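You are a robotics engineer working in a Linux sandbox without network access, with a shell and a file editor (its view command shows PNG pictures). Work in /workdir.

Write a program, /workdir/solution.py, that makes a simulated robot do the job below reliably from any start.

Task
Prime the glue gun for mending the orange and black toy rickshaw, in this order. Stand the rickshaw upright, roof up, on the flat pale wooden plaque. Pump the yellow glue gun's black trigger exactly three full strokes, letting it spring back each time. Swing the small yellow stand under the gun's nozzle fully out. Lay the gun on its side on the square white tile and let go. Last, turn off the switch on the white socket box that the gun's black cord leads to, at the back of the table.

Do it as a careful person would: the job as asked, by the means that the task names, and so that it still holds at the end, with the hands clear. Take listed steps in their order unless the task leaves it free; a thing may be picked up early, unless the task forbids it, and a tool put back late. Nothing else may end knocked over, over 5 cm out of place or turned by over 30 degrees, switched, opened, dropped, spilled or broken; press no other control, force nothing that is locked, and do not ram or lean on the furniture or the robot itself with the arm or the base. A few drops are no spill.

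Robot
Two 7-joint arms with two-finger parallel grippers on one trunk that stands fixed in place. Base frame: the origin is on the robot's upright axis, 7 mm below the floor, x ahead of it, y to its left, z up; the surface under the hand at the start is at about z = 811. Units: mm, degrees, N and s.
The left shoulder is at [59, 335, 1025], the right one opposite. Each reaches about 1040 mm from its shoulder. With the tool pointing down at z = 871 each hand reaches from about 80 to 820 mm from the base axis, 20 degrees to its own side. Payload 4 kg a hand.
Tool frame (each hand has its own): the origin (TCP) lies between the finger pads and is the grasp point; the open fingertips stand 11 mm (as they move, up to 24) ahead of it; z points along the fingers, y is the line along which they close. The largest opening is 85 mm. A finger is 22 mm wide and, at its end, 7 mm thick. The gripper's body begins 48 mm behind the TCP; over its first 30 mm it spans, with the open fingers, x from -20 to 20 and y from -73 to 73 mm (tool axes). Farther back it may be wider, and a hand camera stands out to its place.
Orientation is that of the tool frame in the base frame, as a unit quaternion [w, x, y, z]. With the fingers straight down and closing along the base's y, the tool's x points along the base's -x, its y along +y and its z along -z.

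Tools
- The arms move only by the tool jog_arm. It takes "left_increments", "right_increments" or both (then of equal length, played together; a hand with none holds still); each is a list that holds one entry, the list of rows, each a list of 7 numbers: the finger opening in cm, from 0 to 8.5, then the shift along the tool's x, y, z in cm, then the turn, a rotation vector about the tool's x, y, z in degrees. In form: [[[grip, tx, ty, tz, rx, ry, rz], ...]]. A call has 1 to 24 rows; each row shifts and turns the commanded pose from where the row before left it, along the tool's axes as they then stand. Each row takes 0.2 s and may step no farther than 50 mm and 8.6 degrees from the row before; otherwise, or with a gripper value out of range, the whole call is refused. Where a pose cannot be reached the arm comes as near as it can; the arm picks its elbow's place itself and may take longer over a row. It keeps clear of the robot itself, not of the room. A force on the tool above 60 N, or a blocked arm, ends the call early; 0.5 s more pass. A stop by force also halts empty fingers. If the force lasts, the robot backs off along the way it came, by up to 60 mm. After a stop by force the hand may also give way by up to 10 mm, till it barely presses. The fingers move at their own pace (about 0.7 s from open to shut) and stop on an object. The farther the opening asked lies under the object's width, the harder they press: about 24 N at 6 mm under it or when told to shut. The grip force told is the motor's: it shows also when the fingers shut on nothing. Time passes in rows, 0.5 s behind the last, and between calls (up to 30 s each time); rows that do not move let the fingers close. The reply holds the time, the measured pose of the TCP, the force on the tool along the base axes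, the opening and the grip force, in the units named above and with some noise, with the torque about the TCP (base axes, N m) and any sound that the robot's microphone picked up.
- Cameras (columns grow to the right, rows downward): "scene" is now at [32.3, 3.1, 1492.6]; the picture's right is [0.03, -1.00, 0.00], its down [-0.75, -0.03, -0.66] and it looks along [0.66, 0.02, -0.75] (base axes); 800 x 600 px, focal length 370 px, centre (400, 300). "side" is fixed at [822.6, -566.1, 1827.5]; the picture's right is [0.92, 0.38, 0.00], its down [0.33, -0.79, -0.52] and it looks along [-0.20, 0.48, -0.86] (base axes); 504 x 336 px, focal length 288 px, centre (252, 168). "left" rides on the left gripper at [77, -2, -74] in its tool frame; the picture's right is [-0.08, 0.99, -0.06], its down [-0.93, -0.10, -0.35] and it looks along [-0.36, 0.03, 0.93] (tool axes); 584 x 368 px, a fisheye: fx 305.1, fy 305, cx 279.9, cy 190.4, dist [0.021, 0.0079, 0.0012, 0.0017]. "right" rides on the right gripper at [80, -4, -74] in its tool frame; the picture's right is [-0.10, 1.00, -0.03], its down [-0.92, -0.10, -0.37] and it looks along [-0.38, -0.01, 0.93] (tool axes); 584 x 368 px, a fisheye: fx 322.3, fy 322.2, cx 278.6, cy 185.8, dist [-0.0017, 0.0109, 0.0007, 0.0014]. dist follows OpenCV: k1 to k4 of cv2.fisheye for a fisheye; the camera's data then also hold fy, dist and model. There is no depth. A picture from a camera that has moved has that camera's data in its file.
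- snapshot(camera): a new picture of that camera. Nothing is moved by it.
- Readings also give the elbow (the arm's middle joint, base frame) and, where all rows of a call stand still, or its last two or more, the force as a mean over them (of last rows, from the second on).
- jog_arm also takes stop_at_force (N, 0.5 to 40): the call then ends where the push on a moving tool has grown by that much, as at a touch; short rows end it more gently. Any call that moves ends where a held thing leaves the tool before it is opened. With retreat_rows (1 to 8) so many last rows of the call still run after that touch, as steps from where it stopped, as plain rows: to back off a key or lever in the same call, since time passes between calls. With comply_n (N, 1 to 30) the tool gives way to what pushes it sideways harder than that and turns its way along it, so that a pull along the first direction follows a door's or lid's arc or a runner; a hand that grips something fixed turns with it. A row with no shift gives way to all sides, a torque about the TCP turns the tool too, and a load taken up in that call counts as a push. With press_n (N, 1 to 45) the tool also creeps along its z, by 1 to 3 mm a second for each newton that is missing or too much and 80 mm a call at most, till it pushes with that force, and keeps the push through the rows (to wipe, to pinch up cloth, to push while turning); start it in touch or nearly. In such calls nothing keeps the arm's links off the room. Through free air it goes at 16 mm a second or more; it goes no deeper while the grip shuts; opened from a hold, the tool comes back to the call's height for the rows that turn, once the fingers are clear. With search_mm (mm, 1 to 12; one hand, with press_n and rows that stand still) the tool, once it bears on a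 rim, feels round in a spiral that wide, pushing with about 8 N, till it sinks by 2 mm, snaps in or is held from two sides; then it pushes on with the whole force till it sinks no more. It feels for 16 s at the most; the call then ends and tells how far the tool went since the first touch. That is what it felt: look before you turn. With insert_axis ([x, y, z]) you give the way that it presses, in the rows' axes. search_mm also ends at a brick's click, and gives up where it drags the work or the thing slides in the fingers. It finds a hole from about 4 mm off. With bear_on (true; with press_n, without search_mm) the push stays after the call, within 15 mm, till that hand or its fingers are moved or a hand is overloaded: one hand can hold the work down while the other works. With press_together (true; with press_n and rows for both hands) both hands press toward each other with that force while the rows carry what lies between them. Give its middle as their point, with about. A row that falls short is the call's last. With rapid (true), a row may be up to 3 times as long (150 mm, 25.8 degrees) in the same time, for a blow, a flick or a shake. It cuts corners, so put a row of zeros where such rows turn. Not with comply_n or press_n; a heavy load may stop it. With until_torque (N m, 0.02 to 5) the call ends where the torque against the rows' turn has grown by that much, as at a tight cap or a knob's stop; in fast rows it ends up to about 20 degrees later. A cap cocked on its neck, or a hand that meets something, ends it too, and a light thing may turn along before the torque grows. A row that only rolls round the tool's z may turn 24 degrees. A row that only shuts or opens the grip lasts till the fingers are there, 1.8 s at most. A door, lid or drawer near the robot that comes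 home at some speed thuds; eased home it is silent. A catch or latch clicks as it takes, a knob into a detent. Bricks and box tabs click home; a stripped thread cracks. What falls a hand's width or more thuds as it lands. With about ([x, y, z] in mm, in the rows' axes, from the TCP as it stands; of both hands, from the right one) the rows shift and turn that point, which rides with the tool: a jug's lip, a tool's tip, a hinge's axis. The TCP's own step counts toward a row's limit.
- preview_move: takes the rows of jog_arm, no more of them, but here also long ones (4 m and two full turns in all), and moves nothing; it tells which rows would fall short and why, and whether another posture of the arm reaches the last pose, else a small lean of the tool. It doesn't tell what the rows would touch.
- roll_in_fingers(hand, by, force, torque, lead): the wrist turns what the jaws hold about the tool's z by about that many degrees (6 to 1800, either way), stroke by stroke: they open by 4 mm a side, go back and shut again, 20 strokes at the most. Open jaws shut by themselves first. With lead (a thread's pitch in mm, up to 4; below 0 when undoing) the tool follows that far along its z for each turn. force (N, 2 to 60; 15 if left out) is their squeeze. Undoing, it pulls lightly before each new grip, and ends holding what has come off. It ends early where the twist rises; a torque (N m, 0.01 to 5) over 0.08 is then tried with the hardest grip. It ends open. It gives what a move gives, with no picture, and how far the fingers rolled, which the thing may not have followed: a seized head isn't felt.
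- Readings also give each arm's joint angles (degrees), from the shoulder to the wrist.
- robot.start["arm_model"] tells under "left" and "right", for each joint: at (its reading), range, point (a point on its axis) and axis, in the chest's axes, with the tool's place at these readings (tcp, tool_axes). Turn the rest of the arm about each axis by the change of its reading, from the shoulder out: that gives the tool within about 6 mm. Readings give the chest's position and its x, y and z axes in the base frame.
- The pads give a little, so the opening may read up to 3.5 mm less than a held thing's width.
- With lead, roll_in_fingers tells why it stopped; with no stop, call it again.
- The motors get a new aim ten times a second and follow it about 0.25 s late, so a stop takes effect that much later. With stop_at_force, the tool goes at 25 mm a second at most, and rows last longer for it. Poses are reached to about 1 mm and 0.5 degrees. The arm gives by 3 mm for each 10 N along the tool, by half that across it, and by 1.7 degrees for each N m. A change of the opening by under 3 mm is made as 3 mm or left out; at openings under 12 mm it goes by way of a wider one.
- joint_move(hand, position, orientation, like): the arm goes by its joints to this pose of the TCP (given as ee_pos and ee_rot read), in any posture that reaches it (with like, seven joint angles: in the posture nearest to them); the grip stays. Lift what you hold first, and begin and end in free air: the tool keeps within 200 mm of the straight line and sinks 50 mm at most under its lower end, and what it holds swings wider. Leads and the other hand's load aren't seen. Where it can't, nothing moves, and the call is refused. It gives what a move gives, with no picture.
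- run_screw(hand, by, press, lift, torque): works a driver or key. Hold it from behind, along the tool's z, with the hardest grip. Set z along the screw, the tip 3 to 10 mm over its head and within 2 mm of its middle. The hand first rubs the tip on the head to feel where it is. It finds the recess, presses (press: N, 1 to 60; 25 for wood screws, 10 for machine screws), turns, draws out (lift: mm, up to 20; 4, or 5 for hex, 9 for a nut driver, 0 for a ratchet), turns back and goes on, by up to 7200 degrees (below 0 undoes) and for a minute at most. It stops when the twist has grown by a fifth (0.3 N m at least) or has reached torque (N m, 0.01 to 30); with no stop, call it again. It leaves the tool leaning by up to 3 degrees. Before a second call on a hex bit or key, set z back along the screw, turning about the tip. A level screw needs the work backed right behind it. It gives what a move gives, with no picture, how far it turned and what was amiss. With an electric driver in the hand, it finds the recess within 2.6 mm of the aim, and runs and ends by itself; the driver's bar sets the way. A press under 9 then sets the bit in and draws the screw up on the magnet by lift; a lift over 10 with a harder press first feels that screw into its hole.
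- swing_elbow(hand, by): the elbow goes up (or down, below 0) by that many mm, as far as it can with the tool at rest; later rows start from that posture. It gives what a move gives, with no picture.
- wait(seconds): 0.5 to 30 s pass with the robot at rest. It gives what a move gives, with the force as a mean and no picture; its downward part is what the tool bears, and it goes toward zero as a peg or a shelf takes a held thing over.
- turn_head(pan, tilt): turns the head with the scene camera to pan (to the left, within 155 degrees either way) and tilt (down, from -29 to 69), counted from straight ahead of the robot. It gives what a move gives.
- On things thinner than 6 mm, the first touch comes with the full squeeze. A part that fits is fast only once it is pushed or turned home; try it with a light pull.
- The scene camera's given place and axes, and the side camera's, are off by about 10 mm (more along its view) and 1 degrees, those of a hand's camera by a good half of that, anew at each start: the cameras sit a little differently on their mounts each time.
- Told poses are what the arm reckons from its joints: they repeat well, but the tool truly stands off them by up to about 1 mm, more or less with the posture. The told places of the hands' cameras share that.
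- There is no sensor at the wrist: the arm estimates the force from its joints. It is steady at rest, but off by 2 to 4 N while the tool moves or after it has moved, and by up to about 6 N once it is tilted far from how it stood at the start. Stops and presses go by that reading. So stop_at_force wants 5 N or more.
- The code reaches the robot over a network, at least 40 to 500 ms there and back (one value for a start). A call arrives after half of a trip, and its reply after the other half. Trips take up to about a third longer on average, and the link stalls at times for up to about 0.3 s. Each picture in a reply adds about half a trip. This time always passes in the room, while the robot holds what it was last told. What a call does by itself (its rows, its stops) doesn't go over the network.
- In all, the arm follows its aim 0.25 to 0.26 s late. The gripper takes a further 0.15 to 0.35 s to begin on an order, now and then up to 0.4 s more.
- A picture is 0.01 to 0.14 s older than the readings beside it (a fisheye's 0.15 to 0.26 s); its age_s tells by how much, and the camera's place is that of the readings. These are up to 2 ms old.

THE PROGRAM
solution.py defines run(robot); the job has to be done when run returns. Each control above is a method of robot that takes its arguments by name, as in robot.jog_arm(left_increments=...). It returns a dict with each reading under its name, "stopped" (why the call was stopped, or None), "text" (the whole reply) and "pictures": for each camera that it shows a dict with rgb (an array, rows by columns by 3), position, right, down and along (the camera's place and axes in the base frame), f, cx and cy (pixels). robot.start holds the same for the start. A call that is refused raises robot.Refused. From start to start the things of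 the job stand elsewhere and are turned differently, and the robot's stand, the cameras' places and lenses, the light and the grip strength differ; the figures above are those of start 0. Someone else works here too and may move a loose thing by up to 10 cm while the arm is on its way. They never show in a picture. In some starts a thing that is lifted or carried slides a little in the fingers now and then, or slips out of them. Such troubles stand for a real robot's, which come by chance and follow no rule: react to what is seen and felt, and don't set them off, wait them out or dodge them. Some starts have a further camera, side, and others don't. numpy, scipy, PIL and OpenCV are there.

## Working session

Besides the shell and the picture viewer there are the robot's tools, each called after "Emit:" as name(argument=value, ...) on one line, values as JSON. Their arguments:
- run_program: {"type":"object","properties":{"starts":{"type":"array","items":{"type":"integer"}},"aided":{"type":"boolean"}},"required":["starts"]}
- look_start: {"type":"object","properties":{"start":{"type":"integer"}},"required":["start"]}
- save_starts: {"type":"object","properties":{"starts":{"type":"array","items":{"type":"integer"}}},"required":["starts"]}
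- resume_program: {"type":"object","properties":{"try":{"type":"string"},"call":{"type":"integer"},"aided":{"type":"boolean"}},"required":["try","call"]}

Start 0 reads:
time: 0.0
left_ee_pos: [430.0, 163.7, 1068.8]
left_ee_rot: [0.0, -0.001, 1.0, -0.001]
left_ft_force: [0.0, 0.0, 0.0]
left_torque: [0.0, 0.0, 0.0]
left_width: 85.2
left_grip_force: 0.2
left_joint angles: [-10.2, 19.0, -47.6, 85.9, 14.0, 81.3, 141.9]
left_elbow: [188.9, 361.2, 1424.2]
right_ee_pos: [444.0, -118.3, 1070.1]
right_ee_rot: [0.0, 0.0, 1.0, 0.001]
right_ft_force: [0.0, 0.0, 0.0]
right_torque: [0.0, 0.0, 0.0]
right_width: 85.2
right_grip_force: 0.1
right_joint angles: [11.0, 19.6, -25.6, 80.1, 8.4, 82.0, 143.5]
right_elbow: [196.9, -309.0, 1421.9]
chest position: [-0.1, 0.2, 1024.6]
chest axes: [[1.0, 0.0, 0.0], [0.0, 1.0, 0.0], [0.0, 0.0, 1.0]]
head pan, tilt: [2.0, 48.6]
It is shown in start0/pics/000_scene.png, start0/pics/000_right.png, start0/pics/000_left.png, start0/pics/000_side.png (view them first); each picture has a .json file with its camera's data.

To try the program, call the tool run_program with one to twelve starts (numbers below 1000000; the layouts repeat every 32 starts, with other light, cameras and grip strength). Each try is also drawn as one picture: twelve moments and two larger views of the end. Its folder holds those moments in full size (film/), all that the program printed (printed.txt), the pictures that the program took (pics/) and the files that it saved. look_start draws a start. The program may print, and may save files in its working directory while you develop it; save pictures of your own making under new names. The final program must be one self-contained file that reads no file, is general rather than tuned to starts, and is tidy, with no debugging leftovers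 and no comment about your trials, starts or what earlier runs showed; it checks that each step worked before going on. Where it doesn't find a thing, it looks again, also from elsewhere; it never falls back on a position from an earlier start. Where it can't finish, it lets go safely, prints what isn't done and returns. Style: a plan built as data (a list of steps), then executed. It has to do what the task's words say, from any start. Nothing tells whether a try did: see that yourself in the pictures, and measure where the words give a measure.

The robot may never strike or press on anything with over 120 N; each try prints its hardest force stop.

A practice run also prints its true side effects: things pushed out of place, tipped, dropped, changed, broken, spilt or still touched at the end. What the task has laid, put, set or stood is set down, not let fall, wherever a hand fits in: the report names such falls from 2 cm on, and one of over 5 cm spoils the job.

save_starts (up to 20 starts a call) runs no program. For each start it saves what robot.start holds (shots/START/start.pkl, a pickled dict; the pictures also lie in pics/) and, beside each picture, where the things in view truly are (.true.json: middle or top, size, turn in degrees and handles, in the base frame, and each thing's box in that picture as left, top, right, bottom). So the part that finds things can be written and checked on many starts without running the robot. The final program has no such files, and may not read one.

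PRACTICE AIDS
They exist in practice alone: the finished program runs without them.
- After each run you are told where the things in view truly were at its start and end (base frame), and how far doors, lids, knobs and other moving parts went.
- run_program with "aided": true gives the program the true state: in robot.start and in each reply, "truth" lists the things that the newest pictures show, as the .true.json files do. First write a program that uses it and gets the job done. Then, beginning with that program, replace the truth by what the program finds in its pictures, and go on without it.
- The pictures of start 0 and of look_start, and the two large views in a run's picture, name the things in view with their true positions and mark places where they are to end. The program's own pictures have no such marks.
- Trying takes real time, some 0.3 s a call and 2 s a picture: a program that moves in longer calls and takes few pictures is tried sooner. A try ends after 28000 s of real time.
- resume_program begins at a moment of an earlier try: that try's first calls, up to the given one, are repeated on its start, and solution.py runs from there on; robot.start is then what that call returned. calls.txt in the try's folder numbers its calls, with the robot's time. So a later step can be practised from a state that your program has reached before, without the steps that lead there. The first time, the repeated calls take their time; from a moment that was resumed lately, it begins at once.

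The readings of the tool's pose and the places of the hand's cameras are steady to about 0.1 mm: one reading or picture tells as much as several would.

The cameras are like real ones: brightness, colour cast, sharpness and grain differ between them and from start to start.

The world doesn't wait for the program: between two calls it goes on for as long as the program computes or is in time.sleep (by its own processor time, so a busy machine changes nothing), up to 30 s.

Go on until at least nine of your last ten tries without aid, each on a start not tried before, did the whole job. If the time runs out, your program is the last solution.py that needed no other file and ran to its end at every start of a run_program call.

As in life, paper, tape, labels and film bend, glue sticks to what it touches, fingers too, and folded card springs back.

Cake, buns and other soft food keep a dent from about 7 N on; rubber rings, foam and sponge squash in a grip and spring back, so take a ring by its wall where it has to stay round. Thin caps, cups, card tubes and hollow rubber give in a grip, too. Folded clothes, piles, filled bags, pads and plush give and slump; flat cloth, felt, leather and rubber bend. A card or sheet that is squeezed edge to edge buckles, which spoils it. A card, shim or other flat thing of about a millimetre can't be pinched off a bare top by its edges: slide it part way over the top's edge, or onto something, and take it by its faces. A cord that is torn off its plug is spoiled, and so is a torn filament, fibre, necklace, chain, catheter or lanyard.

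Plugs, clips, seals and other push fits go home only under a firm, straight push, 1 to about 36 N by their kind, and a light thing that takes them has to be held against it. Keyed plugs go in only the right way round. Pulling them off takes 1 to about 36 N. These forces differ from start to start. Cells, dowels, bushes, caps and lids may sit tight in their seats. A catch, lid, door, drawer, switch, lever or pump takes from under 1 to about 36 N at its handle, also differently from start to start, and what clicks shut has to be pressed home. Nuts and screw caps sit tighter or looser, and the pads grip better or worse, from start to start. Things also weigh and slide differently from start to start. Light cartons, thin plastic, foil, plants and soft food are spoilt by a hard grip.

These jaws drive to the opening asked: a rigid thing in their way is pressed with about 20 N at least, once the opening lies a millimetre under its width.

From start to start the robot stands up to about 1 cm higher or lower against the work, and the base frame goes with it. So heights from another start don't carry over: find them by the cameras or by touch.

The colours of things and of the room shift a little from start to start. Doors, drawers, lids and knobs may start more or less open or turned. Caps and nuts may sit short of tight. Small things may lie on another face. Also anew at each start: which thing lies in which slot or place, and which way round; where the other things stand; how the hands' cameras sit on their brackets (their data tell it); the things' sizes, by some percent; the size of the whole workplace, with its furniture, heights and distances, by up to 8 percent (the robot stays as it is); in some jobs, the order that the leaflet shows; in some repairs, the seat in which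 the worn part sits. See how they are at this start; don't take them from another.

```bash
cd /workdir && ls -laR . | head -50 && cat start0/pics/*.json && nproc && free -g && python3 -c "import cv2, scipy, numpy; print(cv2.__version__, scipy.__version__, numpy.__version__)"; pip list 2>/dev/null
```

```text
.:
total 16
drwxr-xr-x  4 agent agent 4096 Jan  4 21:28 .
drwxr-xr-x 22 root  root  4096 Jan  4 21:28 ..
drwxr-xr-x  2 agent agent 4096 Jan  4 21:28 pics
drwxr-xr-x  3 agent agent 4096 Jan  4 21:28 start0

./pics:
total 8
drwxr-xr-x 2 agent agent 4096 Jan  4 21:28 .
drwxr-xr-x 4 agent agent 4096 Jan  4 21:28 ..

./start0:
total 12
drwxr-xr-x 3 agent agent 4096 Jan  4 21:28 .
drwxr-xr-x 4 agent agent 4096 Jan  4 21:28 ..
drwxr-xr-x 2 agent agent 4096 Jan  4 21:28 pics

./start0/pics:
total 1632
drwxr-xr-x 2 agent agent   4096 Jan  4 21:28 .
drwxr-xr-x 3 agent agent   4096 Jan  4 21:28 ..
-rw-r--r-- 1 agent agent    270 Jan  1  1970 000_left.json
-rw-r--r-- 1 agent agent 298123 Jan  1  1970 000_left.png
-rw-r--r-- 1 agent agent    272 Jan  1  1970 000_right.json
-rw-r--r-- 1 agent agent 349322 Jan  1  1970 000_right.png
-rw-r--r-- 1 agent agent    193 Jan  1  1970 000_scene.json
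-rw-r--r-- 1 agent agent 733708 Jan  1  1970 000_scene.png
-rw-r--r-- 1 agent agent    194 Jan  1  1970 000_side.json
-rw-r--r-- 1 agent agent 257235 Jan  1  1970 000_side.png
{"position": [353.2, 161.4, 1139.8], "right": [0.0833, 0.9945, 0.0638], "down": [0.9295, -0.1006, 0.3548], "along": [0.3593, 0.0298, -0.9327], "f": 305.1, "cx": 279.9, "cy": 190.4, "fy": 305.0, "dist": [0.021, 0.0079, 0.0012, 0.0017], "model": "fisheye", "age_s": 0.198}{"position": [363.7, -122.4, 1143.9], "right": [0.096, 0.995, 0.0286], "down": [0.9217, -0.0996, 0.3748], "along": [0.3757, -0.0097, -0.9267], "f": 322.3, "cx": 278.6, "cy": 185.8, "fy": 322.2, "dist": [-0.0017, 0.0109, 0.0007, 0.0014], "model": "fisheye", "age_s": 0.218}{"position": [32.3, 3.1, 1492.6], "right": [0.0346, -0.9994, 0.0], "down": [-0.7491, -0.0259, -0.6619], "along": [0.6615, 0.0229, -0.7496], "f": 370.5, "cx": 400.0, "cy": 300.0, "age_s": 0.028}{"position": [822.6, -566.1, 1827.5], "right": [0.9234, 0.3839, 0.0], "down": [0.329, -0.7913, -0.5153], "along": [-0.1978, 0.4758, -0.857], "f": 288.0, "cx": 252.0, "cy": 168.0, "age_s": 0.086}2
               total        used        free      shared  buff/cache   available
Mem:               3           0           3           0           0           3
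Swap:              0           0           0
4.12.0 1.16.1 2.3.5
```

View /workdir/start0/pics/000_scene.png

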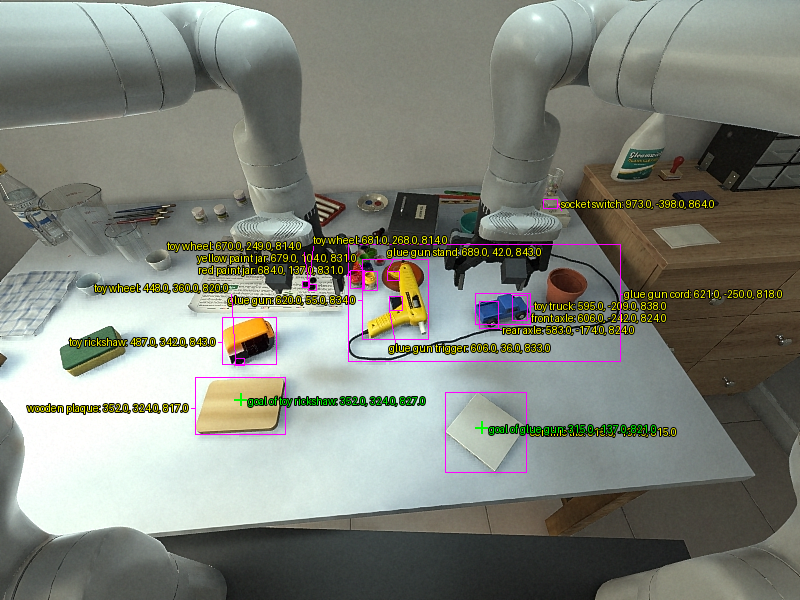

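View /workdir/start0/pics/000_right.png

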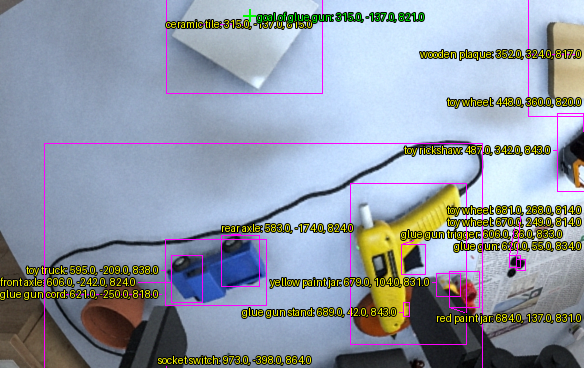

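View /workdir/start0/pics/000_left.png

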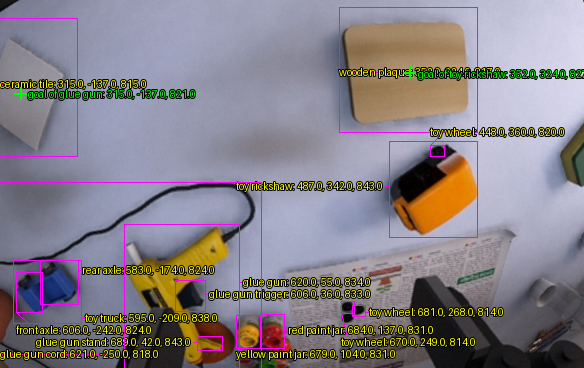

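View /workdir/start0/pics/000_side.png

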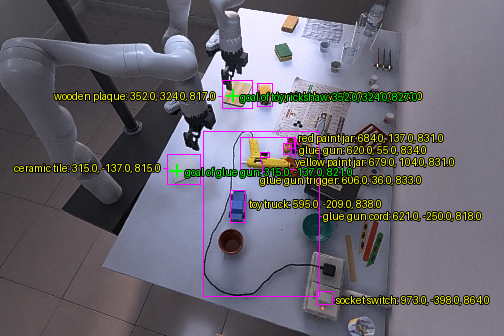

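Emit:
save_starts(starts=[0,1,2,3,4,5,6,7,8,9,10,11,12,13,14,15,16,17,18,19])

```text
shots/0: start.pkl, pics/000_scene.true.json, pics/000_right.true.json, pics/000_left.true.json, pics/000_side.true.json
shots/1: start.pkl, pics/000_scene.true.json, pics/000_right.true.json, pics/000_left.true.json, pics/000_side.true.json
shots/2: start.pkl, pics/000_scene.true.json, pics/000_right.true.json, pics/000_left.true.json, pics/000_side.true.json
shots/3: start.pkl, pics/000_scene.true.json, pics/000_right.true.json, pics/000_left.true.json, pics/000_side.true.json
shots/4: start.pkl, pics/000_scene.true.json, pics/000_right.true.json, pics/000_left.true.json, pics/000_side.true.json
shots/5: start.pkl, pics/000_scene.true.json, pics/000_right.true.json, pics/000_left.true.json, pics/000_side.true.json
shots/6: start.pkl, pics/000_scene.true.json, pics/000_right.true.json, pics/000_left.true.json, pics/000_side.true.json
shots/7: start.pkl, pics/000_scene.true.json, pics/000_right.true.json, pics/000_left.true.json, pics/000_side.true.json
shots/8: start.pkl, pics/000_scene.true.json, pics/000_right.true.json, pics/000_left.true.json, pics/000_side.true.json
shots/9: start.pkl, pics/000_scene.true.json, pics/000_right.true.json, pics/000_left.true.json, pics/000_side.true.json
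shots/10: start.pkl, pics/000_scene.true.json, pics/000_right.true.json, pics/000_left.true.json, pics/000_side.true.json
shots/11: start.pkl, pics/000_scene.true.json, pics/000_right.true.json, pics/000_left.true.json, pics/000_side.true.json
shots/12: start.pkl, pics/000_scene.true.json, pics/000_right.true.json, pics/000_left.true.json, pics/000_side.true.json
shots/13: start.pkl, pics/000_scene.true.json, pics/000_right.true.json, pics/000_left.true.json, pics/000_side.true.json
shots/14: start.pkl, pics/000_scene.true.json, pics/000_right.true.json, pics/000_left.true.json, pics/000_side.true.json
shots/15: start.pkl, pics/000_scene.true.json, pics/000_right.true.json, pics/000_left.true.json, pics/000_side.true.json
shots/16: start.pkl, pics/000_scene.true.json, pics/000_right.true.json, pics/000_left.true.json, pics/000_side.true.json
shots/17: start.pkl, pics/000_scene.true.json, pics/000_right.true.json, pics/000_left.true.json, pics/000_side.true.json
shots/18: start.pkl, pics/000_scene.true.json, pics/000_right.true.json, pics/000_left.true.json, pics/000_side.true.json
shots/19: start.pkl, pics/000_scene.true.json, pics/000_right.true.json, pics/000_left.true.json, pics/000_side.true.json
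```

```bash
cd /workdir && ls shots/0 shots/0/pics && cat shots/0/pics/000_scene.true.json && python3 -c "
import pickle
s=pickle.load(open('shots/0/start.pkl','rb'))
for k,v in s.items():
    if k=='pictures':
        for c,p in v.items(): print(c,{a:(b if a!='rgb' else b.shape) for a,b in p.items()})
    else: print(k,v)
"
```

```text
shots/0:
pics
start.pkl

shots/0/pics:
000_left.json
000_left.png
000_left.true.json
000_right.json
000_right.png
000_right.true.json
000_scene.json
000_scene.png
000_scene.true.json
000_side.json
000_side.png
000_side.true.json
{"time_s": 0.0, "things": [{"name": "toy rickshaw", "centre": [487.0, 342.0, 843.0], "size": [99.0, 53.0, 66.0], "yaw": -59.0, "tilt": 5, "foot_top_z": [805.0, 880.0], "box": [222, 317, 276, 364]}, {"name": "wooden plaque", "centre": [352.0, 324.0, 817.0], "size": [148.0, 106.0, 13.0], "yaw": 94.0, "tilt": 0, "foot_top_z": [811.0, 824.0], "box": [195, 377, 285, 434]}, {"name": "glue gun trigger", "centre": [606.0, 36.0, 833.0], "handles": [[618.0, 40.0, 834.0]], "moves": "slides", "axis": [-0.97, -0.24, -0.12], "now": -0.0, "shut_open": [0.0, 15.0], "box": [389, 296, 402, 310]}, {"name": "glue gun stand", "centre": [689.0, 42.0, 843.0], "moves": "turns", "axis": [-0.12, 0.0, 0.99], "pivot": [687.0, 31.0, 842.0], "now": 0.0, "shut_open": [0.0, 80.0], "box": [387, 271, 399, 280]}, {"name": "glue gun", "centre": [620.0, 55.0, 834.0], "size": [223.0, 153.0, 33.0], "yaw": 14.0, "tilt": 7, "foot_top_z": [803.0, 866.0], "box": [362, 259, 428, 339]}, {"name": "ceramic tile", "centre": [315.0, -137.0, 815.0], "size": [106.0, 106.0, 7.0], "yaw": -40.0, "tilt": 0, "foot_top_z": [811.0, 818.0], "box": [445, 392, 526, 472]}, {"name": "socket switch", "centre": [973.0, -398.0, 864.0], "moves": "turns", "axis": [-0.11, 0.99, 0.0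], "pivot": [972.0, -398.0, 861.0], "now": 10.0, "shut_open": [-10.0, 10.0], "box": [543, 199, 557, 208]}, {"name": "rear axle", "centre": [583.0, -174.0, 824.0], "moves": "turns", "axis": [0.95, 0.31, 0.0], "pivot": [583.0, -174.0, 824.0], "now": 0.0, "shut_open": [0.0, 360.0], "box": [479, 301, 498, 328]}, {"name": "toy truck", "centre": [595.0, -209.0, 838.0], "size": [120.0, 44.0, 36.0], "yaw": -72.0, "tilt": 0, "foot_top_z": [820.0, 855.0], "box": [475, 293, 530, 324]}, {"name": "toy wheel", "centre": [448.0, 360.0, 820.0], "size": [18.0, 18.0, 5.0], "yaw": -70.0, "tilt": 86, "foot_top_z": [809.0, 832.0], "box": [235, 358, 244, 365]}, {"name": "front axle", "centre": [606.0, -242.0, 824.0], "moves": "turns", "axis": [0.95, 0.31, 0.0], "pivot": [606.0, -242.0, 824.0], "now": 0.0, "shut_open": [0.0, 360.0], "box": [512, 295, 527, 320]}, {"name": "glue gun cord", "centre": [621.0, -250.0, 818.0], "corners": [[930.0, -319.0, 874.0], [498.0, 135.0, 818.0], [463.0, 85.0, 814.0], [660.0, -499.0, 814.0]], "top_z": 875.0, "box": [348, 244, 620, 361]}, {"name": "red paint jar", "centre": [684.0, 137.0, 831.0], "size": [32.0, 32.0, 40.0], "yaw": -112.0, "tilt": 0, "foot_top_z": [811.0, 851.0], "box": [350, 270, 364, 288]}, {"name": "yellow paint jar", "centre": [679.0, 104.0, 831.0], "size": [32.0, 32.0, 40.0], "yaw": -144.0, "tilt": 0, "foot_top_z": [811.0, 851.0], "box": [363, 271, 377, 290]}, {"name": "toy wheel", "centre": [670.0, 249.0, 814.0], "size": [18.0, 18.0, 5.0], "yaw": -84.0, "tilt": 0, "foot_top_z": [811.0, 817.0], "box": [308, 284, 316, 290]}, {"name": "toy wheel", "centre": [681.0, 268.0, 814.0], "size": [18.0, 18.0, 5.0], "yaw": -59.0, "tilt": 0, "foot_top_z": [811.0, 817.0], "box": [302, 281, 309, 287]}]}stopped None
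text time: 0.0
left_ee_pos: [430.0, 163.7, 1068.8]
left_ee_rot: [0.0, -0.001, 1.0, -0.001]
left_ft_force: [0.0, 0.0, 0.0]
left_torque: [0.0, 0.0, 0.0]
left_width: 85.2
left_grip_force: 0.2
left_joint angles: [-10.2, 19.0, -47.6, 85.9, 14.0, 81.3, 141.9]
left_elbow: [188.9, 361.2, 1424.2]
right_ee_pos: [444.0, -118.3, 1070.1]
right_ee_rot: [0.0, 0.0, 1.0, 0.001]
right_ft_force: [0.0, 0.0, 0.0]
right_torque: [0.0, 0.0, 0.0]
right_width: 85.2
right_grip_force: 0.1
right_joint angles: [11.0, 19.6, -25.6, 80.1, 8.4, 82.0, 143.5]
right_elbow: [196.9, -309.0, 1421.9]
chest position: [-0.1, 0.2, 1024.6]
chest axes: [[1.0, 0.0, 0.0], [0.0, 1.0, 0.0], [0.0, 0.0, 1.0]]
head pan, tilt: [2.0, 48.6]
time 0.0
left_ee_pos [430.0, 163.7, 1068.8]
left_ee_rot [0.0, -0.001, 1.0, -0.001]
left_ft_force [0.0, 0.0, 0.0]
left_torque [0.0, 0.0, 0.0]
left_width 85.2
left_grip_force 0.2
left_joint angles [-10.2, 19.0, -47.6, 85.9, 14.0, 81.3, 141.9]
left_elbow [188.9, 361.2, 1424.2]
right_ee_pos [444.0, -118.3, 1070.1]
right_ee_rot [0.0, 0.0, 1.0, 0.001]
right_ft_force [0.0, 0.0, 0.0]
right_torque [0.0, 0.0, 0.0]
right_width 85.2
right_grip_force 0.1
right_joint angles [11.0, 19.6, -25.6, 80.1, 8.4, 82.0, 143.5]
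right_elbow [196.9, -309.0, 1421.9]
chest position [-0.1, 0.2, 1024.6]
chest axes [[1.0, 0.0, 0.0], [0.0, 1.0, 0.0], [0.0, 0.0, 1.0]]
head pan, tilt [2.0, 48.6]
scene {'position': array([  32.3,    3.1, 1492.6]), 'right': array([ 0.0346, -0.9994,  0.    ]), 'down': array([-0.7491, -0.0259, -0.6619]), 'along': array([ 0.6615,  0.0229, -0.7496]), 'f': 370.5, 'cx': 400.0, 'cy': 300.0, 'age_s': 0.028, 'rgb': (600, 800, 3)}
right {'position': array([ 363.7, -122.4, 1143.9]), 'right': array([0.096 , 0.995 , 0.0286]), 'down': array([ 0.9217, -0.0996,  0.3748]), 'along': array([ 0.3757, -0.0097, -0.9267]), 'f': 322.3, 'cx': 278.6, 'cy': 185.8, 'fy': 322.2, 'dist': array([-0.0017,  0.0109,  0.0007,  0.0014]), 'model': 'fisheye', 'age_s': 0.218, 'rgb': (368, 584, 3)}
left {'position': array([ 353.2,  161.4, 1139.8]), 'right': array([0.0833, 0.9945, 0.0638]), 'down': array([ 0.9295, -0.1006,  0.3548]), 'along': array([ 0.3593,  0.0298, -0.9327]), 'f': 305.1, 'cx': 279.9, 'cy': 190.4, 'fy': 305.0, 'dist': array([0.021 , 0.0079, 0.0012, 0.0017]), 'model': 'fisheye', 'age_s': 0.198, 'rgb': (368, 584, 3)}
side {'position': array([ 822.6, -566.1, 1827.5]), 'right': array([0.9234, 0.3839, 0.    ]), 'down': array([ 0.329 , -0.7913, -0.5153]), 'along': array([-0.1978,  0.4758, -0.857 ]), 'f': 288.0, 'cx': 252.0, 'cy': 168.0, 'age_s': 0.086, 'rgb': (336, 504, 3)}
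arm_model {'left': {'at': [-10.16, 18.97, -47.57, 85.91, 13.97, 81.26, 141.9], 'range': [[-175.0, 175.0], [-126.0, 126.0], [-175.0, 175.0], [2.0, 145.0], [-175.0, 175.0], [-117.0, 117.0], [-175.0, 175.0]], 'point': [[60.0, 330.0, -128.4], [59.1, 335.3, 0.0], [125.3, 353.6, 198.9], [189.0, 360.7, 399.4], [347.7, 228.9, 369.4], [430.2, 164.3, 353.4], [430.0, 163.9, 185.9]], 'axis': [[0.0, 0.0, -1.0], [-0.1764, 0.9843, 0.0], [0.32, 0.0574, 0.9457], [0.568, 0.7873, -0.24], [0.7791, -0.6083, -0.1514], [0.6152, 0.7884, -0.0013], [-0.0003, -0.0014, -1.0]], 'slides': [False, False, False, False, False, False, False], 'tcp': [430.0, 163.7, 43.9], 'tool_axes': [[-1.0, -0.0022, 0.0003], [-0.0022, 1.0, -0.0014], [-0.0003, -0.0014, -1.0]]}, 'right': {'at': [11.03, 19.65, -25.62, 80.14, 8.4, 82.02, 143.48], 'range': [[-175.0, 175.0], [-126.0, 126.0], [-175.0, 175.0], [2.0, 145.0], [-175.0, 175.0], [-117.0, 117.0], [-175.0, 175.0]], 'point': [[60.0, -330.0, -128.4], [61.0, -335.3, 0.0], [131.7, -328.0, 198.1], [197.5, -309.3, 397.2], [359.8, -181.4, 369.5], [444.0, -118.8, 354.9], [444.0, -118.4, 187.5]], 'axis': [[0.0, 0.0, 1.0], [-0.1913, 0.9815, 0.0], [-0.33, -0.0643, -0.9418], [-0.5722, 0.8072, 0.1454], [-0.7962, -0.5892, 0.1374], [-0.5947, 0.8039, 0.0007], [-0.0007, -0.0014, 1.0]], 'slides': [False, False, False, False, False, False, False], 'tcp': [444.1, -118.2, 45.4], 'tool_axes': [[-1.0, 0.0005, -0.0007], [0.0005, 1.0, 0.0014], [0.0007, 0.0014, -1.0]]}}
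```

Emit:
save_starts(starts=[20,21])

```text
shots/20: start.pkl, pics/000_scene.true.json, pics/000_right.true.json, pics/000_left.true.json, pics/000_side.true.json
shots/21: start.pkl, pics/000_scene.true.json, pics/000_right.true.json, pics/000_left.true.json, pics/000_side.true.json
```

```bash
cd /workdir && mkdir -p dev && cat > dev/tr.py <<'E'
import json,glob,sys,os,pickle
def truth(s):
    out={}
    for f in sorted(glob.glob(f'/workdir/shots/{s}/pics/*.true.json')):
        for t in json.load(open(f))['things']:
            k=t['name']
            if k=='toy wheel': k+=str(t['centre'])
            out[k]=t
    return out
if __name__=='__main__':
  for s in range(20):
    T=truth(s)
    st=pickle.load(open(f'/workdir/shots/{s}/start.pkl','rb'))
    print('==',s,list(st['pictures']),st['left_ee_pos'],st['right_ee_pos'],st['head pan, tilt'])
    for k in ['toy rickshaw','wooden plaque','glue gun','ceramic tile']:
        t=T.get(k)
        print('  ',k,t and (t['centre'],t['size'],t['yaw'],t['tilt'],t['foot_top_z']))
    for k in ['glue gun trigger','glue gun stand','socket switch']:
        t=T.get(k)
        print('  ',k,t and [t.get(a) for a in('centre','handles','axis','pivot','now','shut_open')])
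E
python3 dev/tr.py | sed 's/\.0//g'
```

```text
== 0 ['scene', 'right', 'left', 'side'] [430, 163.7, 1068.8] [444, -118.3, 1070.1] [2, 48.6]
   toy rickshaw ([487, 342, 843], [99, 53, 66], -59, 5, [805, 880])
   wooden plaque ([352, 324, 817], [148, 106, 13], 94, 0, [811, 824])
   glue gun ([620, 55, 834], [223, 153, 33], 14, 7, [803, 866])
   ceramic tile ([315, -137, 815], [106, 106, 7], -40, 0, [811, 818])
   glue gun trigger [[606, 36, 833], [[618, 40, 834]], [-0.97, -0.24, -0.12], None, -0, [0, 15]]
   glue gun stand [[689, 42, 843], None, [-0.12, 0, 0.99], [687, 31, 842], 0, [0, 80]]
   socket switch [[973, -398, 864], None, [-0.11, 0.99, 0], [972, -398, 861], 10, [-10, 10]]
== 1 ['scene', 'right', 'left', 'side'] [502.7, 206, 1052] [408.9, -210.8, 1121.5] [2.1, 60.1]
   toy rickshaw ([497, 202, 822], [99, 52, 65], -17, 5, [785, 860])
   wooden plaque ([254, 268, 797], [147, 105, 13], -2, 0, [791, 803])
   glue gun ([609, 9, 814], [221, 152, 33], 4, 7, [783, 845])
   ceramic tile ([274, 74, 794], [105, 105, 7], 96, 0, [791, 798])
   glue gun trigger [[592, -7, 812], [[604, -5, 814]], [-0.99, -06, -0.12], None, -0, [0, 15]]
   glue gun stand [[674, -15, 822], None, [-0.12, 02, 0.99], [670, -26, 822], 0, [0, 80]]
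   socket switch [[874, -495, 844], None, [07, 1, 0], [874, -495, 840], 10, [-10, 10]]
== 2 ['scene', 'right', 'left', 'side'] [484.5, 247.1, 1010] [513.8, -176.8, 1047] [2, 57.8]
   toy rickshaw ([618, 374, 755], [91, 48, 60], 60, 5, [721, 789])
   wooden plaque ([448, 299, 732], [135, 97, 12], -15, 0, [726, 738])
   glue gun ([664, 126, 747], [204, 140, 30], 1, 7, [719, 776])
   ceramic tile ([388, 136, 729], [97, 97, 7], 128, 0, [726, 733])
   glue gun trigger [[648, 112, 746], [[659, 113, 747]], [-0.99, -01, -0.12], None, -0, [0, 14]]
   glue gun stand [[723, 101, 755], None, [-0.12, 02, 0.99], [719, 91, 755], 0, [0, 80]]
   socket switch [[884, -349, 775], None, [0.12, 0.99, 0], [884, -349, 771], 10, [-10, 10]]
== 3 ['scene', 'right', 'left', 'side'] [406.3, 215.7, 1137.5] [443.5, -122, 1048.7] [7.3, 60.9]
   toy rickshaw ([498, 342, 818], [98, 52, 65], -108, 5, [781, 855])
   wooden plaque ([334, 516, 792], [147, 105, 13], -6, 0, [786, 799])
   glue gun ([615, 16, 809], [221, 151, 33], 3, 7, [778, 840])
   ceramic tile ([269, -93, 790], [105, 105, 7], -84, 0, [786, 794])
   glue gun trigger [[598, 0, 808], [[611, 2, 809]], [-0.99, -06, -0.12], None, -0, [0, 15]]
   glue gun stand [[680, -8, 817], None, [-0.12, 02, 0.99], [676, -19, 817], 0, [0, 80]]
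   socket switch [[878, -488, 839], None, [07, 1, 0], [877, -488, 835], 10, [-10, 10]]
== 4 ['scene', 'right', 'left', 'side'] [512.4, 181.2, 1031.5] [482, -251.4, 1030.3] [7, 55]
   toy rickshaw ([558, 476, 762], [92, 49, 61], 89, 5, [728, 797])
   wooden plaque ([346, 307, 739], [136, 97, 12], 89, 0, [733, 744])
   glue gun ([649, 8, 754], [205, 141, 30], 1, 7, [726, 783])
   ceramic tile ([326, -189, 736], [97, 97, 7], -173, 0, [733, 740])
   glue gun trigger [[632, -6, 753], [[644, -4, 754]], [-0.99, -02, -0.12], None, -0, [0, 14]]
   glue gun stand [[708, -17, 762], None, [-0.12, 02, 0.99], [705, -26, 762], 0, [0, 80]]
   socket switch [[874, -469, 782], None, [0.11, 0.99, 0], [874, -469, 779], 10, [-10, 10]]
== 5 ['scene', 'right', 'left', 'side'] [525.2, 378.5, 997.5] [526.6, -134.3, 991.7] [3.3, 53.2]
   toy rickshaw ([492, 347, 760], [91, 48, 60], -47, 5, [726, 795])
   wooden plaque ([271, 408, 737], [136, 97, 12], 0, 0, [731, 743])
   glue gun ([636, 51, 752], [204, 140, 30], 11, 7, [724, 781])
   ceramic tile ([296, 118, 734], [97, 97, 7], 166, 0, [731, 738])
   glue gun trigger [[622, 34, 751], [[633, 38, 752]], [-0.97, -0.19, -0.12], None, -0, [0, 14]]
   glue gun stand [[698, 37, 760], None, [-0.12, 0, 0.99], [696, 26, 760], 0, [0, 80]]
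   socket switch [[940, -377, 780], None, [-07, 1, 0], [939, -377, 777], 10, [-10, 10]]
== 6 ['scene', 'right', 'left', 'side'] [423.4, 341.6, 1128.2] [370.1, -68.1, 1136.5] [17.8, 49.1]
   toy rickshaw ([520, 412, 854], [101, 54, 67], 114, 5, [816, 892])
   wooden plaque ([318, 564, 828], [150, 107, 13], 139, 0, [822, 835])
   glue gun ([620, 177, 846], [226, 155, 33], 11, 7, [814, 877])
   ceramic tile ([352, 252, 826], [107, 107, 7], -40, 0, [822, 830])
   glue gun trigger [[605, 159, 844], [[617, 163, 845]], [-0.97, -0.2, -0.12], None, -0, [0, 15]]
   glue gun stand [[689, 162, 854], None, [-0.12, 0, 0.99], [687, 151, 854], 0, [0, 80]]
   socket switch [[959, -294, 876], None, [-07, 1, 0], [958, -294, 872], 10, [-10, 10]]
== 7 ['scene', 'right', 'left', 'side'] [474, 266.2, 1053.2] [426.6, -171.7, 1061.6] [-4.8, 60.7]
   toy rickshaw ([577, 361, 754], [90, 48, 60], -70, 5, [720, 787])
   wooden plaque ([344, 249, 730], [134, 95, 11], 32, 0, [725, 736])
   glue gun ([614, 10, 746], [201, 138, 30], 3, 7, [718, 774])
   ceramic tile ([309, -8, 728], [95, 95, 7], 79, 0, [725, 731])
   glue gun trigger [[598, -5, 744], [[610, -3, 746]], [-0.99, -06, -0.12], None, -0, [0, 13]]
   glue gun stand [[673, -12, 753], None, [-0.12, 02, 0.99], [670, -22, 753], 0, [0, 80]]
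   socket switch [[854, -449, 773], None, [07, 1, 0], [854, -449, 770], 10, [-10, 10]]
== 8 ['scene', 'right', 'left', 'side'] [312.3, 570.2, 1060.8] [423.7, -179.7, 1070] [5.9, 42.2]
   toy rickshaw ([927, 282, 775], [92, 49, 61], 173, 5, [741, 810])
   wooden plaque ([696, 343, 752], [137, 98, 12], -4, 0, [746, 758])
   glue gun ([870, 2, 767], [206, 141, 30], -31, 7, [739, 796])
   ceramic tile ([527, 53, 749], [98, 98, 7], 116, 0, [746, 753])
   glue gun trigger [[848, -1, 766], [[859, -6, 767]], [-0.85, 0.51, -0.12], None, -0, [0, 14]]
   glue gun stand [[907, -51, 775], None, [-09, 08, 0.99], [898, -57, 775], 0, [0, 80]]
   socket switch [[806, -524, 795], None, [0.62, 0.78, 0], [806, -523, 792], 10, [-10, 10]]
== 9 ['scene', 'right', 'left', 'side'] [498.7, 379.9, 991.3] [525.8, -134.7, 984.8] [18.9, 56.9]
   toy rickshaw ([526, 336, 739], [88, 47, 59], -34, 5, [706, 772])
   wooden plaque ([444, 536, 717], [131, 94, 11], 123, 0, [711, 722])
   glue gun ([630, 163, 732], [198, 136, 29], 13, 7, [704, 759])
   ceramic tile ([375, -81, 714], [94, 94, 7], 55, 0, [711, 717])
   glue gun trigger [[618, 146, 730], [[629, 150, 731]], [-0.97, -0.23, -0.12], None, -0, [0, 13]]
   glue gun stand [[691, 152, 739], None, [-0.12, 0, 0.99], [690, 142, 739], 0, [0, 80]]
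   socket switch [[942, -240, 758], None, [-0.11, 0.99, 0], [941, -240, 755], 10, [-10, 10]]
== 10 ['scene', 'right', 'left', 'side'] [417.1, 193.9, 1105.9] [436, -145.7, 1105.6] [-11.8, 49.9]
   toy rickshaw ([959, 329, 838], [99, 52, 65], -81, 5, [801, 875])
   wooden plaque ([829, 427, 813], [147, 105, 13], 5, 0, [806, 819])
   glue gun ([882, 14, 829], [221, 152, 33], -31, 7, [798, 860])
   ceramic tile ([551, 159, 810], [105, 105, 7], 109, 0, [806, 814])
   glue gun trigger [[859, 10, 828], [[871, 5, 829]], [-0.85, 0.51, -0.12], None, -0, [0, 15]]
   glue gun stand [[922, -43, 838], None, [-09, 08, 0.99], [913, -50, 837], 0, [0, 80]]
   socket switch [[817, -551, 859], None, [0.62, 0.79, 0], [816, -551, 856], 10, [-10, 10]]
== 11 ['scene', 'right', 'left', 'side'] [457, 294.2, 1045.6] [531.8, -113.2, 972.1] [15.2, 48.9]
   toy rickshaw ([506, 430, 743], [89, 47, 59], 89, 5, [709, 776])
   wooden plaque ([369, 543, 720], [132, 95, 11], -87, 0, [714, 726])
   glue gun ([618, 109, 735], [199, 137, 30], 12, 7, [707, 763])
   ceramic tile ([309, 71, 718], [95, 95, 7], -170, 0, [714, 721])
   glue gun trigger [[605, 93, 734], [[616, 96, 735]], [-0.97, -0.2, -0.12], None, -0, [0, 13]]
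   glue gun stand [[679, 96, 743], None, [-0.12, 0, 0.99], [678, 86, 742], 0, [0, 80]]
   socket switch [[921, -305, 762], None, [-08, 1, 0], [920, -305, 759], 10, [-10, 10]]
== 12 ['scene', 'right', 'left', 'side'] [448.9, 306.4, 1029.8] [514.7, -174.1, 1008.1] [12.3, 61.9]
   toy rickshaw ([463, 517, 736], [87, 46, 58], -99, 5, [703, 768])
   wooden plaque ([319, 190, 713], [129, 92, 11], -117, 0, [708, 719])
   glue gun ([584, 53, 728], [194, 133, 29], 7, 7, [701, 755])
   ceramic tile ([316, -13, 711], [92, 92, 6], -147, 0, [708, 714])
   glue gun trigger [[570, 38, 727], [[581, 40, 728]], [-0.99, -0.12, -0.12], None, -0, [0, 13]]
   glue gun stand [[643, 35, 735], None, [-0.12, 01, 0.99], [640, 26, 735], 0, [0, 80]]
   socket switch [[845, -374, 754], None, [0, 1, 0], [844, -374, 751], 10, [-10, 10]]
== 13 ['scene', 'right', 'left', 'side'] [403, 221.3, 1120.3] [446.8, -108.6, 1079.5] [20.9, 55]
   toy rickshaw ([533, 347, 852], [101, 54, 67], -160, 5, [814, 890])
   wooden plaque ([289, 631, 826], [150, 107, 13], -96, 0, [819, 832])
   glue gun ([627, 128, 843], [226, 155, 33], 10, 7, [811, 875])
   ceramic tile ([270, -111, 823], [107, 107, 7], -14, 0, [819, 827])
   glue gun trigger [[611, 110, 841], [[624, 114, 843]], [-0.98, -0.17, -0.12], None, -0, [0, 15]]
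   glue gun stand [[695, 111, 851], None, [-0.12, 0, 0.99], [693, 100, 851], 0, [0, 80]]
   socket switch [[953, -352, 873], None, [-05, 1, 0], [952, -352, 870], 10, [-10, 10]]
== 14 ['scene', 'right', 'left', 'side'] [476.6, 261, 1037.6] [517.9, -164.7, 967.6] [8.7, 52.3]
   toy rickshaw ([538, 421, 733], [87, 46, 58], -123, 5, [701, 766])
   wooden plaque ([355, 335, 711], [129, 92, 11], -11, 0, [706, 717])
   glue gun ([631, 101, 726], [195, 133, 29], 9, 7, [699, 753])
   ceramic tile ([333, 76, 709], [92, 92, 6], -121, 0, [706, 712])
   glue gun trigger [[618, 85, 725], [[629, 88, 726]], [-0.98, -0.15, -0.12], None, -0, [0, 13]]
   glue gun stand [[690, 85, 733], None, [-0.12, 01, 0.99], [688, 75, 733], 0, [0, 80]]
   socket switch [[905, -319, 752], None, [-03, 1, 0], [904, -319, 749], 10, [-10, 10]]
== 15 ['scene', 'right', 'left', 'side'] [502.6, 206.6, 975.6] [508.1, -192.6, 990.9] [0.5, 56]
   toy rickshaw ([542, 315, 754], [91, 48, 60], -141, 5, [720, 788])
   wooden plaque ([357, 208, 731], [135, 96, 12], -112, 0, [725, 737])
   glue gun ([651, 58, 746], [203, 139, 30], 9, 7, [718, 775])
   ceramic tile ([415, -175, 728], [96, 96, 7], -172, 0, [725, 732])
   glue gun trigger [[637, 42, 745], [[648, 46, 746]], [-0.98, -0.16, -0.12], None, -0, [0, 14]]
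   glue gun stand [[713, 42, 754], None, [-0.12, 01, 0.99], [710, 32, 754], 0, [0, 80]]
   socket switch [[939, -378, 774], None, [-03, 1, 0], [939, -378, 770], 10, [-10, 10]]
== 16 ['scene', 'right', 'left', 'side'] [554.2, 433.3, 1004.3] [524.7, -141.7, 1000.5] [16.3, 60.4]
   toy rickshaw ([511, 406, 734], [88, 47, 58], 179, 5, [701, 767])
   wooden plaque ([328, 460, 712], [131, 93, 11], 123, 0, [706, 717])
   glue gun ([592, 142, 727], [197, 135, 29], 10, 7, [699, 754])
   ceramic tile ([339, 17, 709], [93, 93, 7], 102, 0, [706, 713])
   glue gun trigger [[578, 126, 725], [[589, 130, 726]], [-0.98, -0.17, -0.12], None, -0, [0, 13]]
   glue gun stand [[652, 127, 734], None, [-0.12, 0, 0.99], [650, 117, 734], 0, [0, 80]]
   socket switch [[876, -278, 753], None, [-04, 1, 0], [875, -278, 750], 10, [-10, 10]]
== 17 ['scene', 'right', 'left', 'side'] [560.2, 281.8, 957.3] [537.4, -79.4, 964.9] [14, 63.8]
   toy rickshaw ([589, 467, 737], [88, 47, 58], 36, 5, [704, 770])
   wooden plaque ([438, 436, 715], [131, 93, 11], -7, 0, [709, 720])
   glue gun ([655, 61, 730], [197, 135, 29], 7, 7, [702, 757])
   ceramic tile ([425, 148, 712], [93, 93, 7], -29, 0, [709, 716])
   glue gun trigger [[641, 46, 728], [[652, 48, 730]], [-0.98, -0.13, -0.12], None, -0, [0, 13]]
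   glue gun stand [[714, 43, 737], None, [-0.12, 01, 0.99], [712, 34, 737], 0, [0, 80]]
   socket switch [[921, -369, 756], None, [0, 1, 0], [920, -369, 753], 10, [-10, 10]]
== 18 ['scene', 'right', 'left', 'side'] [425, 339.1, 1093.1] [362.8, -100, 1138.9] [12.3, 59.1]
   toy rickshaw ([563, 577, 830], [100, 53, 66], -180, 5, [792, 868])
   wooden plaque ([327, 486, 804], [148, 106, 13], -68, 0, [798, 811])
   glue gun ([682, 67, 821], [223, 153, 33], 4, 7, [790, 853])
   ceramic tile ([398, 206, 802], [106, 106, 7], 83, 0, [798, 805])
   glue gun trigger [[665, 51, 820], [[678, 53, 821]], [-0.99, -07, -0.12], None, -0, [0, 15]]
   glue gun stand [[748, 43, 830], None, [-0.12, 02, 0.99], [744, 32, 829], 0, [0, 80]]
   socket switch [[953, -440, 852], None, [06, 1, 0], [952, -440, 848], 10, [-10, 10]]
== 19 ['scene', 'right', 'left', 'side'] [462.1, 286.8, 1029.6] [453, -76.1, 1094.2] [9, 52.2]
   toy rickshaw ([505, 366, 806], [97, 51, 64], 137, 5, [770, 843])
   wooden plaque ([366, 356, 782], [144, 103, 12], 78, 0, [775, 788])
   glue gun ([675, 177, 798], [217, 148, 32], 5, 7, [768, 828])
   ceramic tile ([376, 189, 779], [103, 103, 7], 43, 0, [775, 783])
   glue gun trigger [[658, 161, 796], [[671, 164, 798]], [-0.99, -09, -0.12], None, -0, [0, 14]]
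   glue gun stand [[739, 155, 806], None, [-0.12, 01, 0.99], [736, 145, 806], 0, [0, 80]]
   socket switch [[947, -309, 827], None, [04, 1, 0], [946, -309, 824], 10, [-10, 10]]
```

```bash
cd /workdir && cat > dev/mont.py <<'E'
import sys,cv2,numpy as np
def mont(ims,cols,out,scale=1):
    ims=[cv2.imread(i) if isinstance(i,str) else i for i in ims]
    if scale!=1: ims=[cv2.resize(i,None,fx=scale,fy=scale,interpolation=cv2.INTER_CUBIC if scale>1 else cv2.INTER_AREA) for i in ims]
    h=max(i.shape[0] for i in ims); w=max(i.shape[1] for i in ims)
    rows=(len(ims)+cols-1)//cols
    M=np.zeros((rows*h,cols*w,3),np.uint8)
    for k,i in enumerate(ims):
        if i.ndim==2: i=cv2.cvtColor(i,cv2.COLOR_GRAY2BGR)
        r,c=divmod(k,cols); M[r*h:r*h+i.shape[0],c*w:c*w+i.shape[1]]=i
    cv2.imwrite(out,M)
if __name__=='__main__':
    mont(sys.argv[4:],int(sys.argv[2]),sys.argv[1],float(sys.argv[3]))
E
python3 dev/mont.py /tmp/m.png 2 1 shots/{1,8,10,13}/pics/000_scene.png; python3 dev/mont.py /tmp/m2.png 3 1 shots/{1,2,6,8,10,13,17,18,20}/pics/000_side.png
```

```text
(no output)
```

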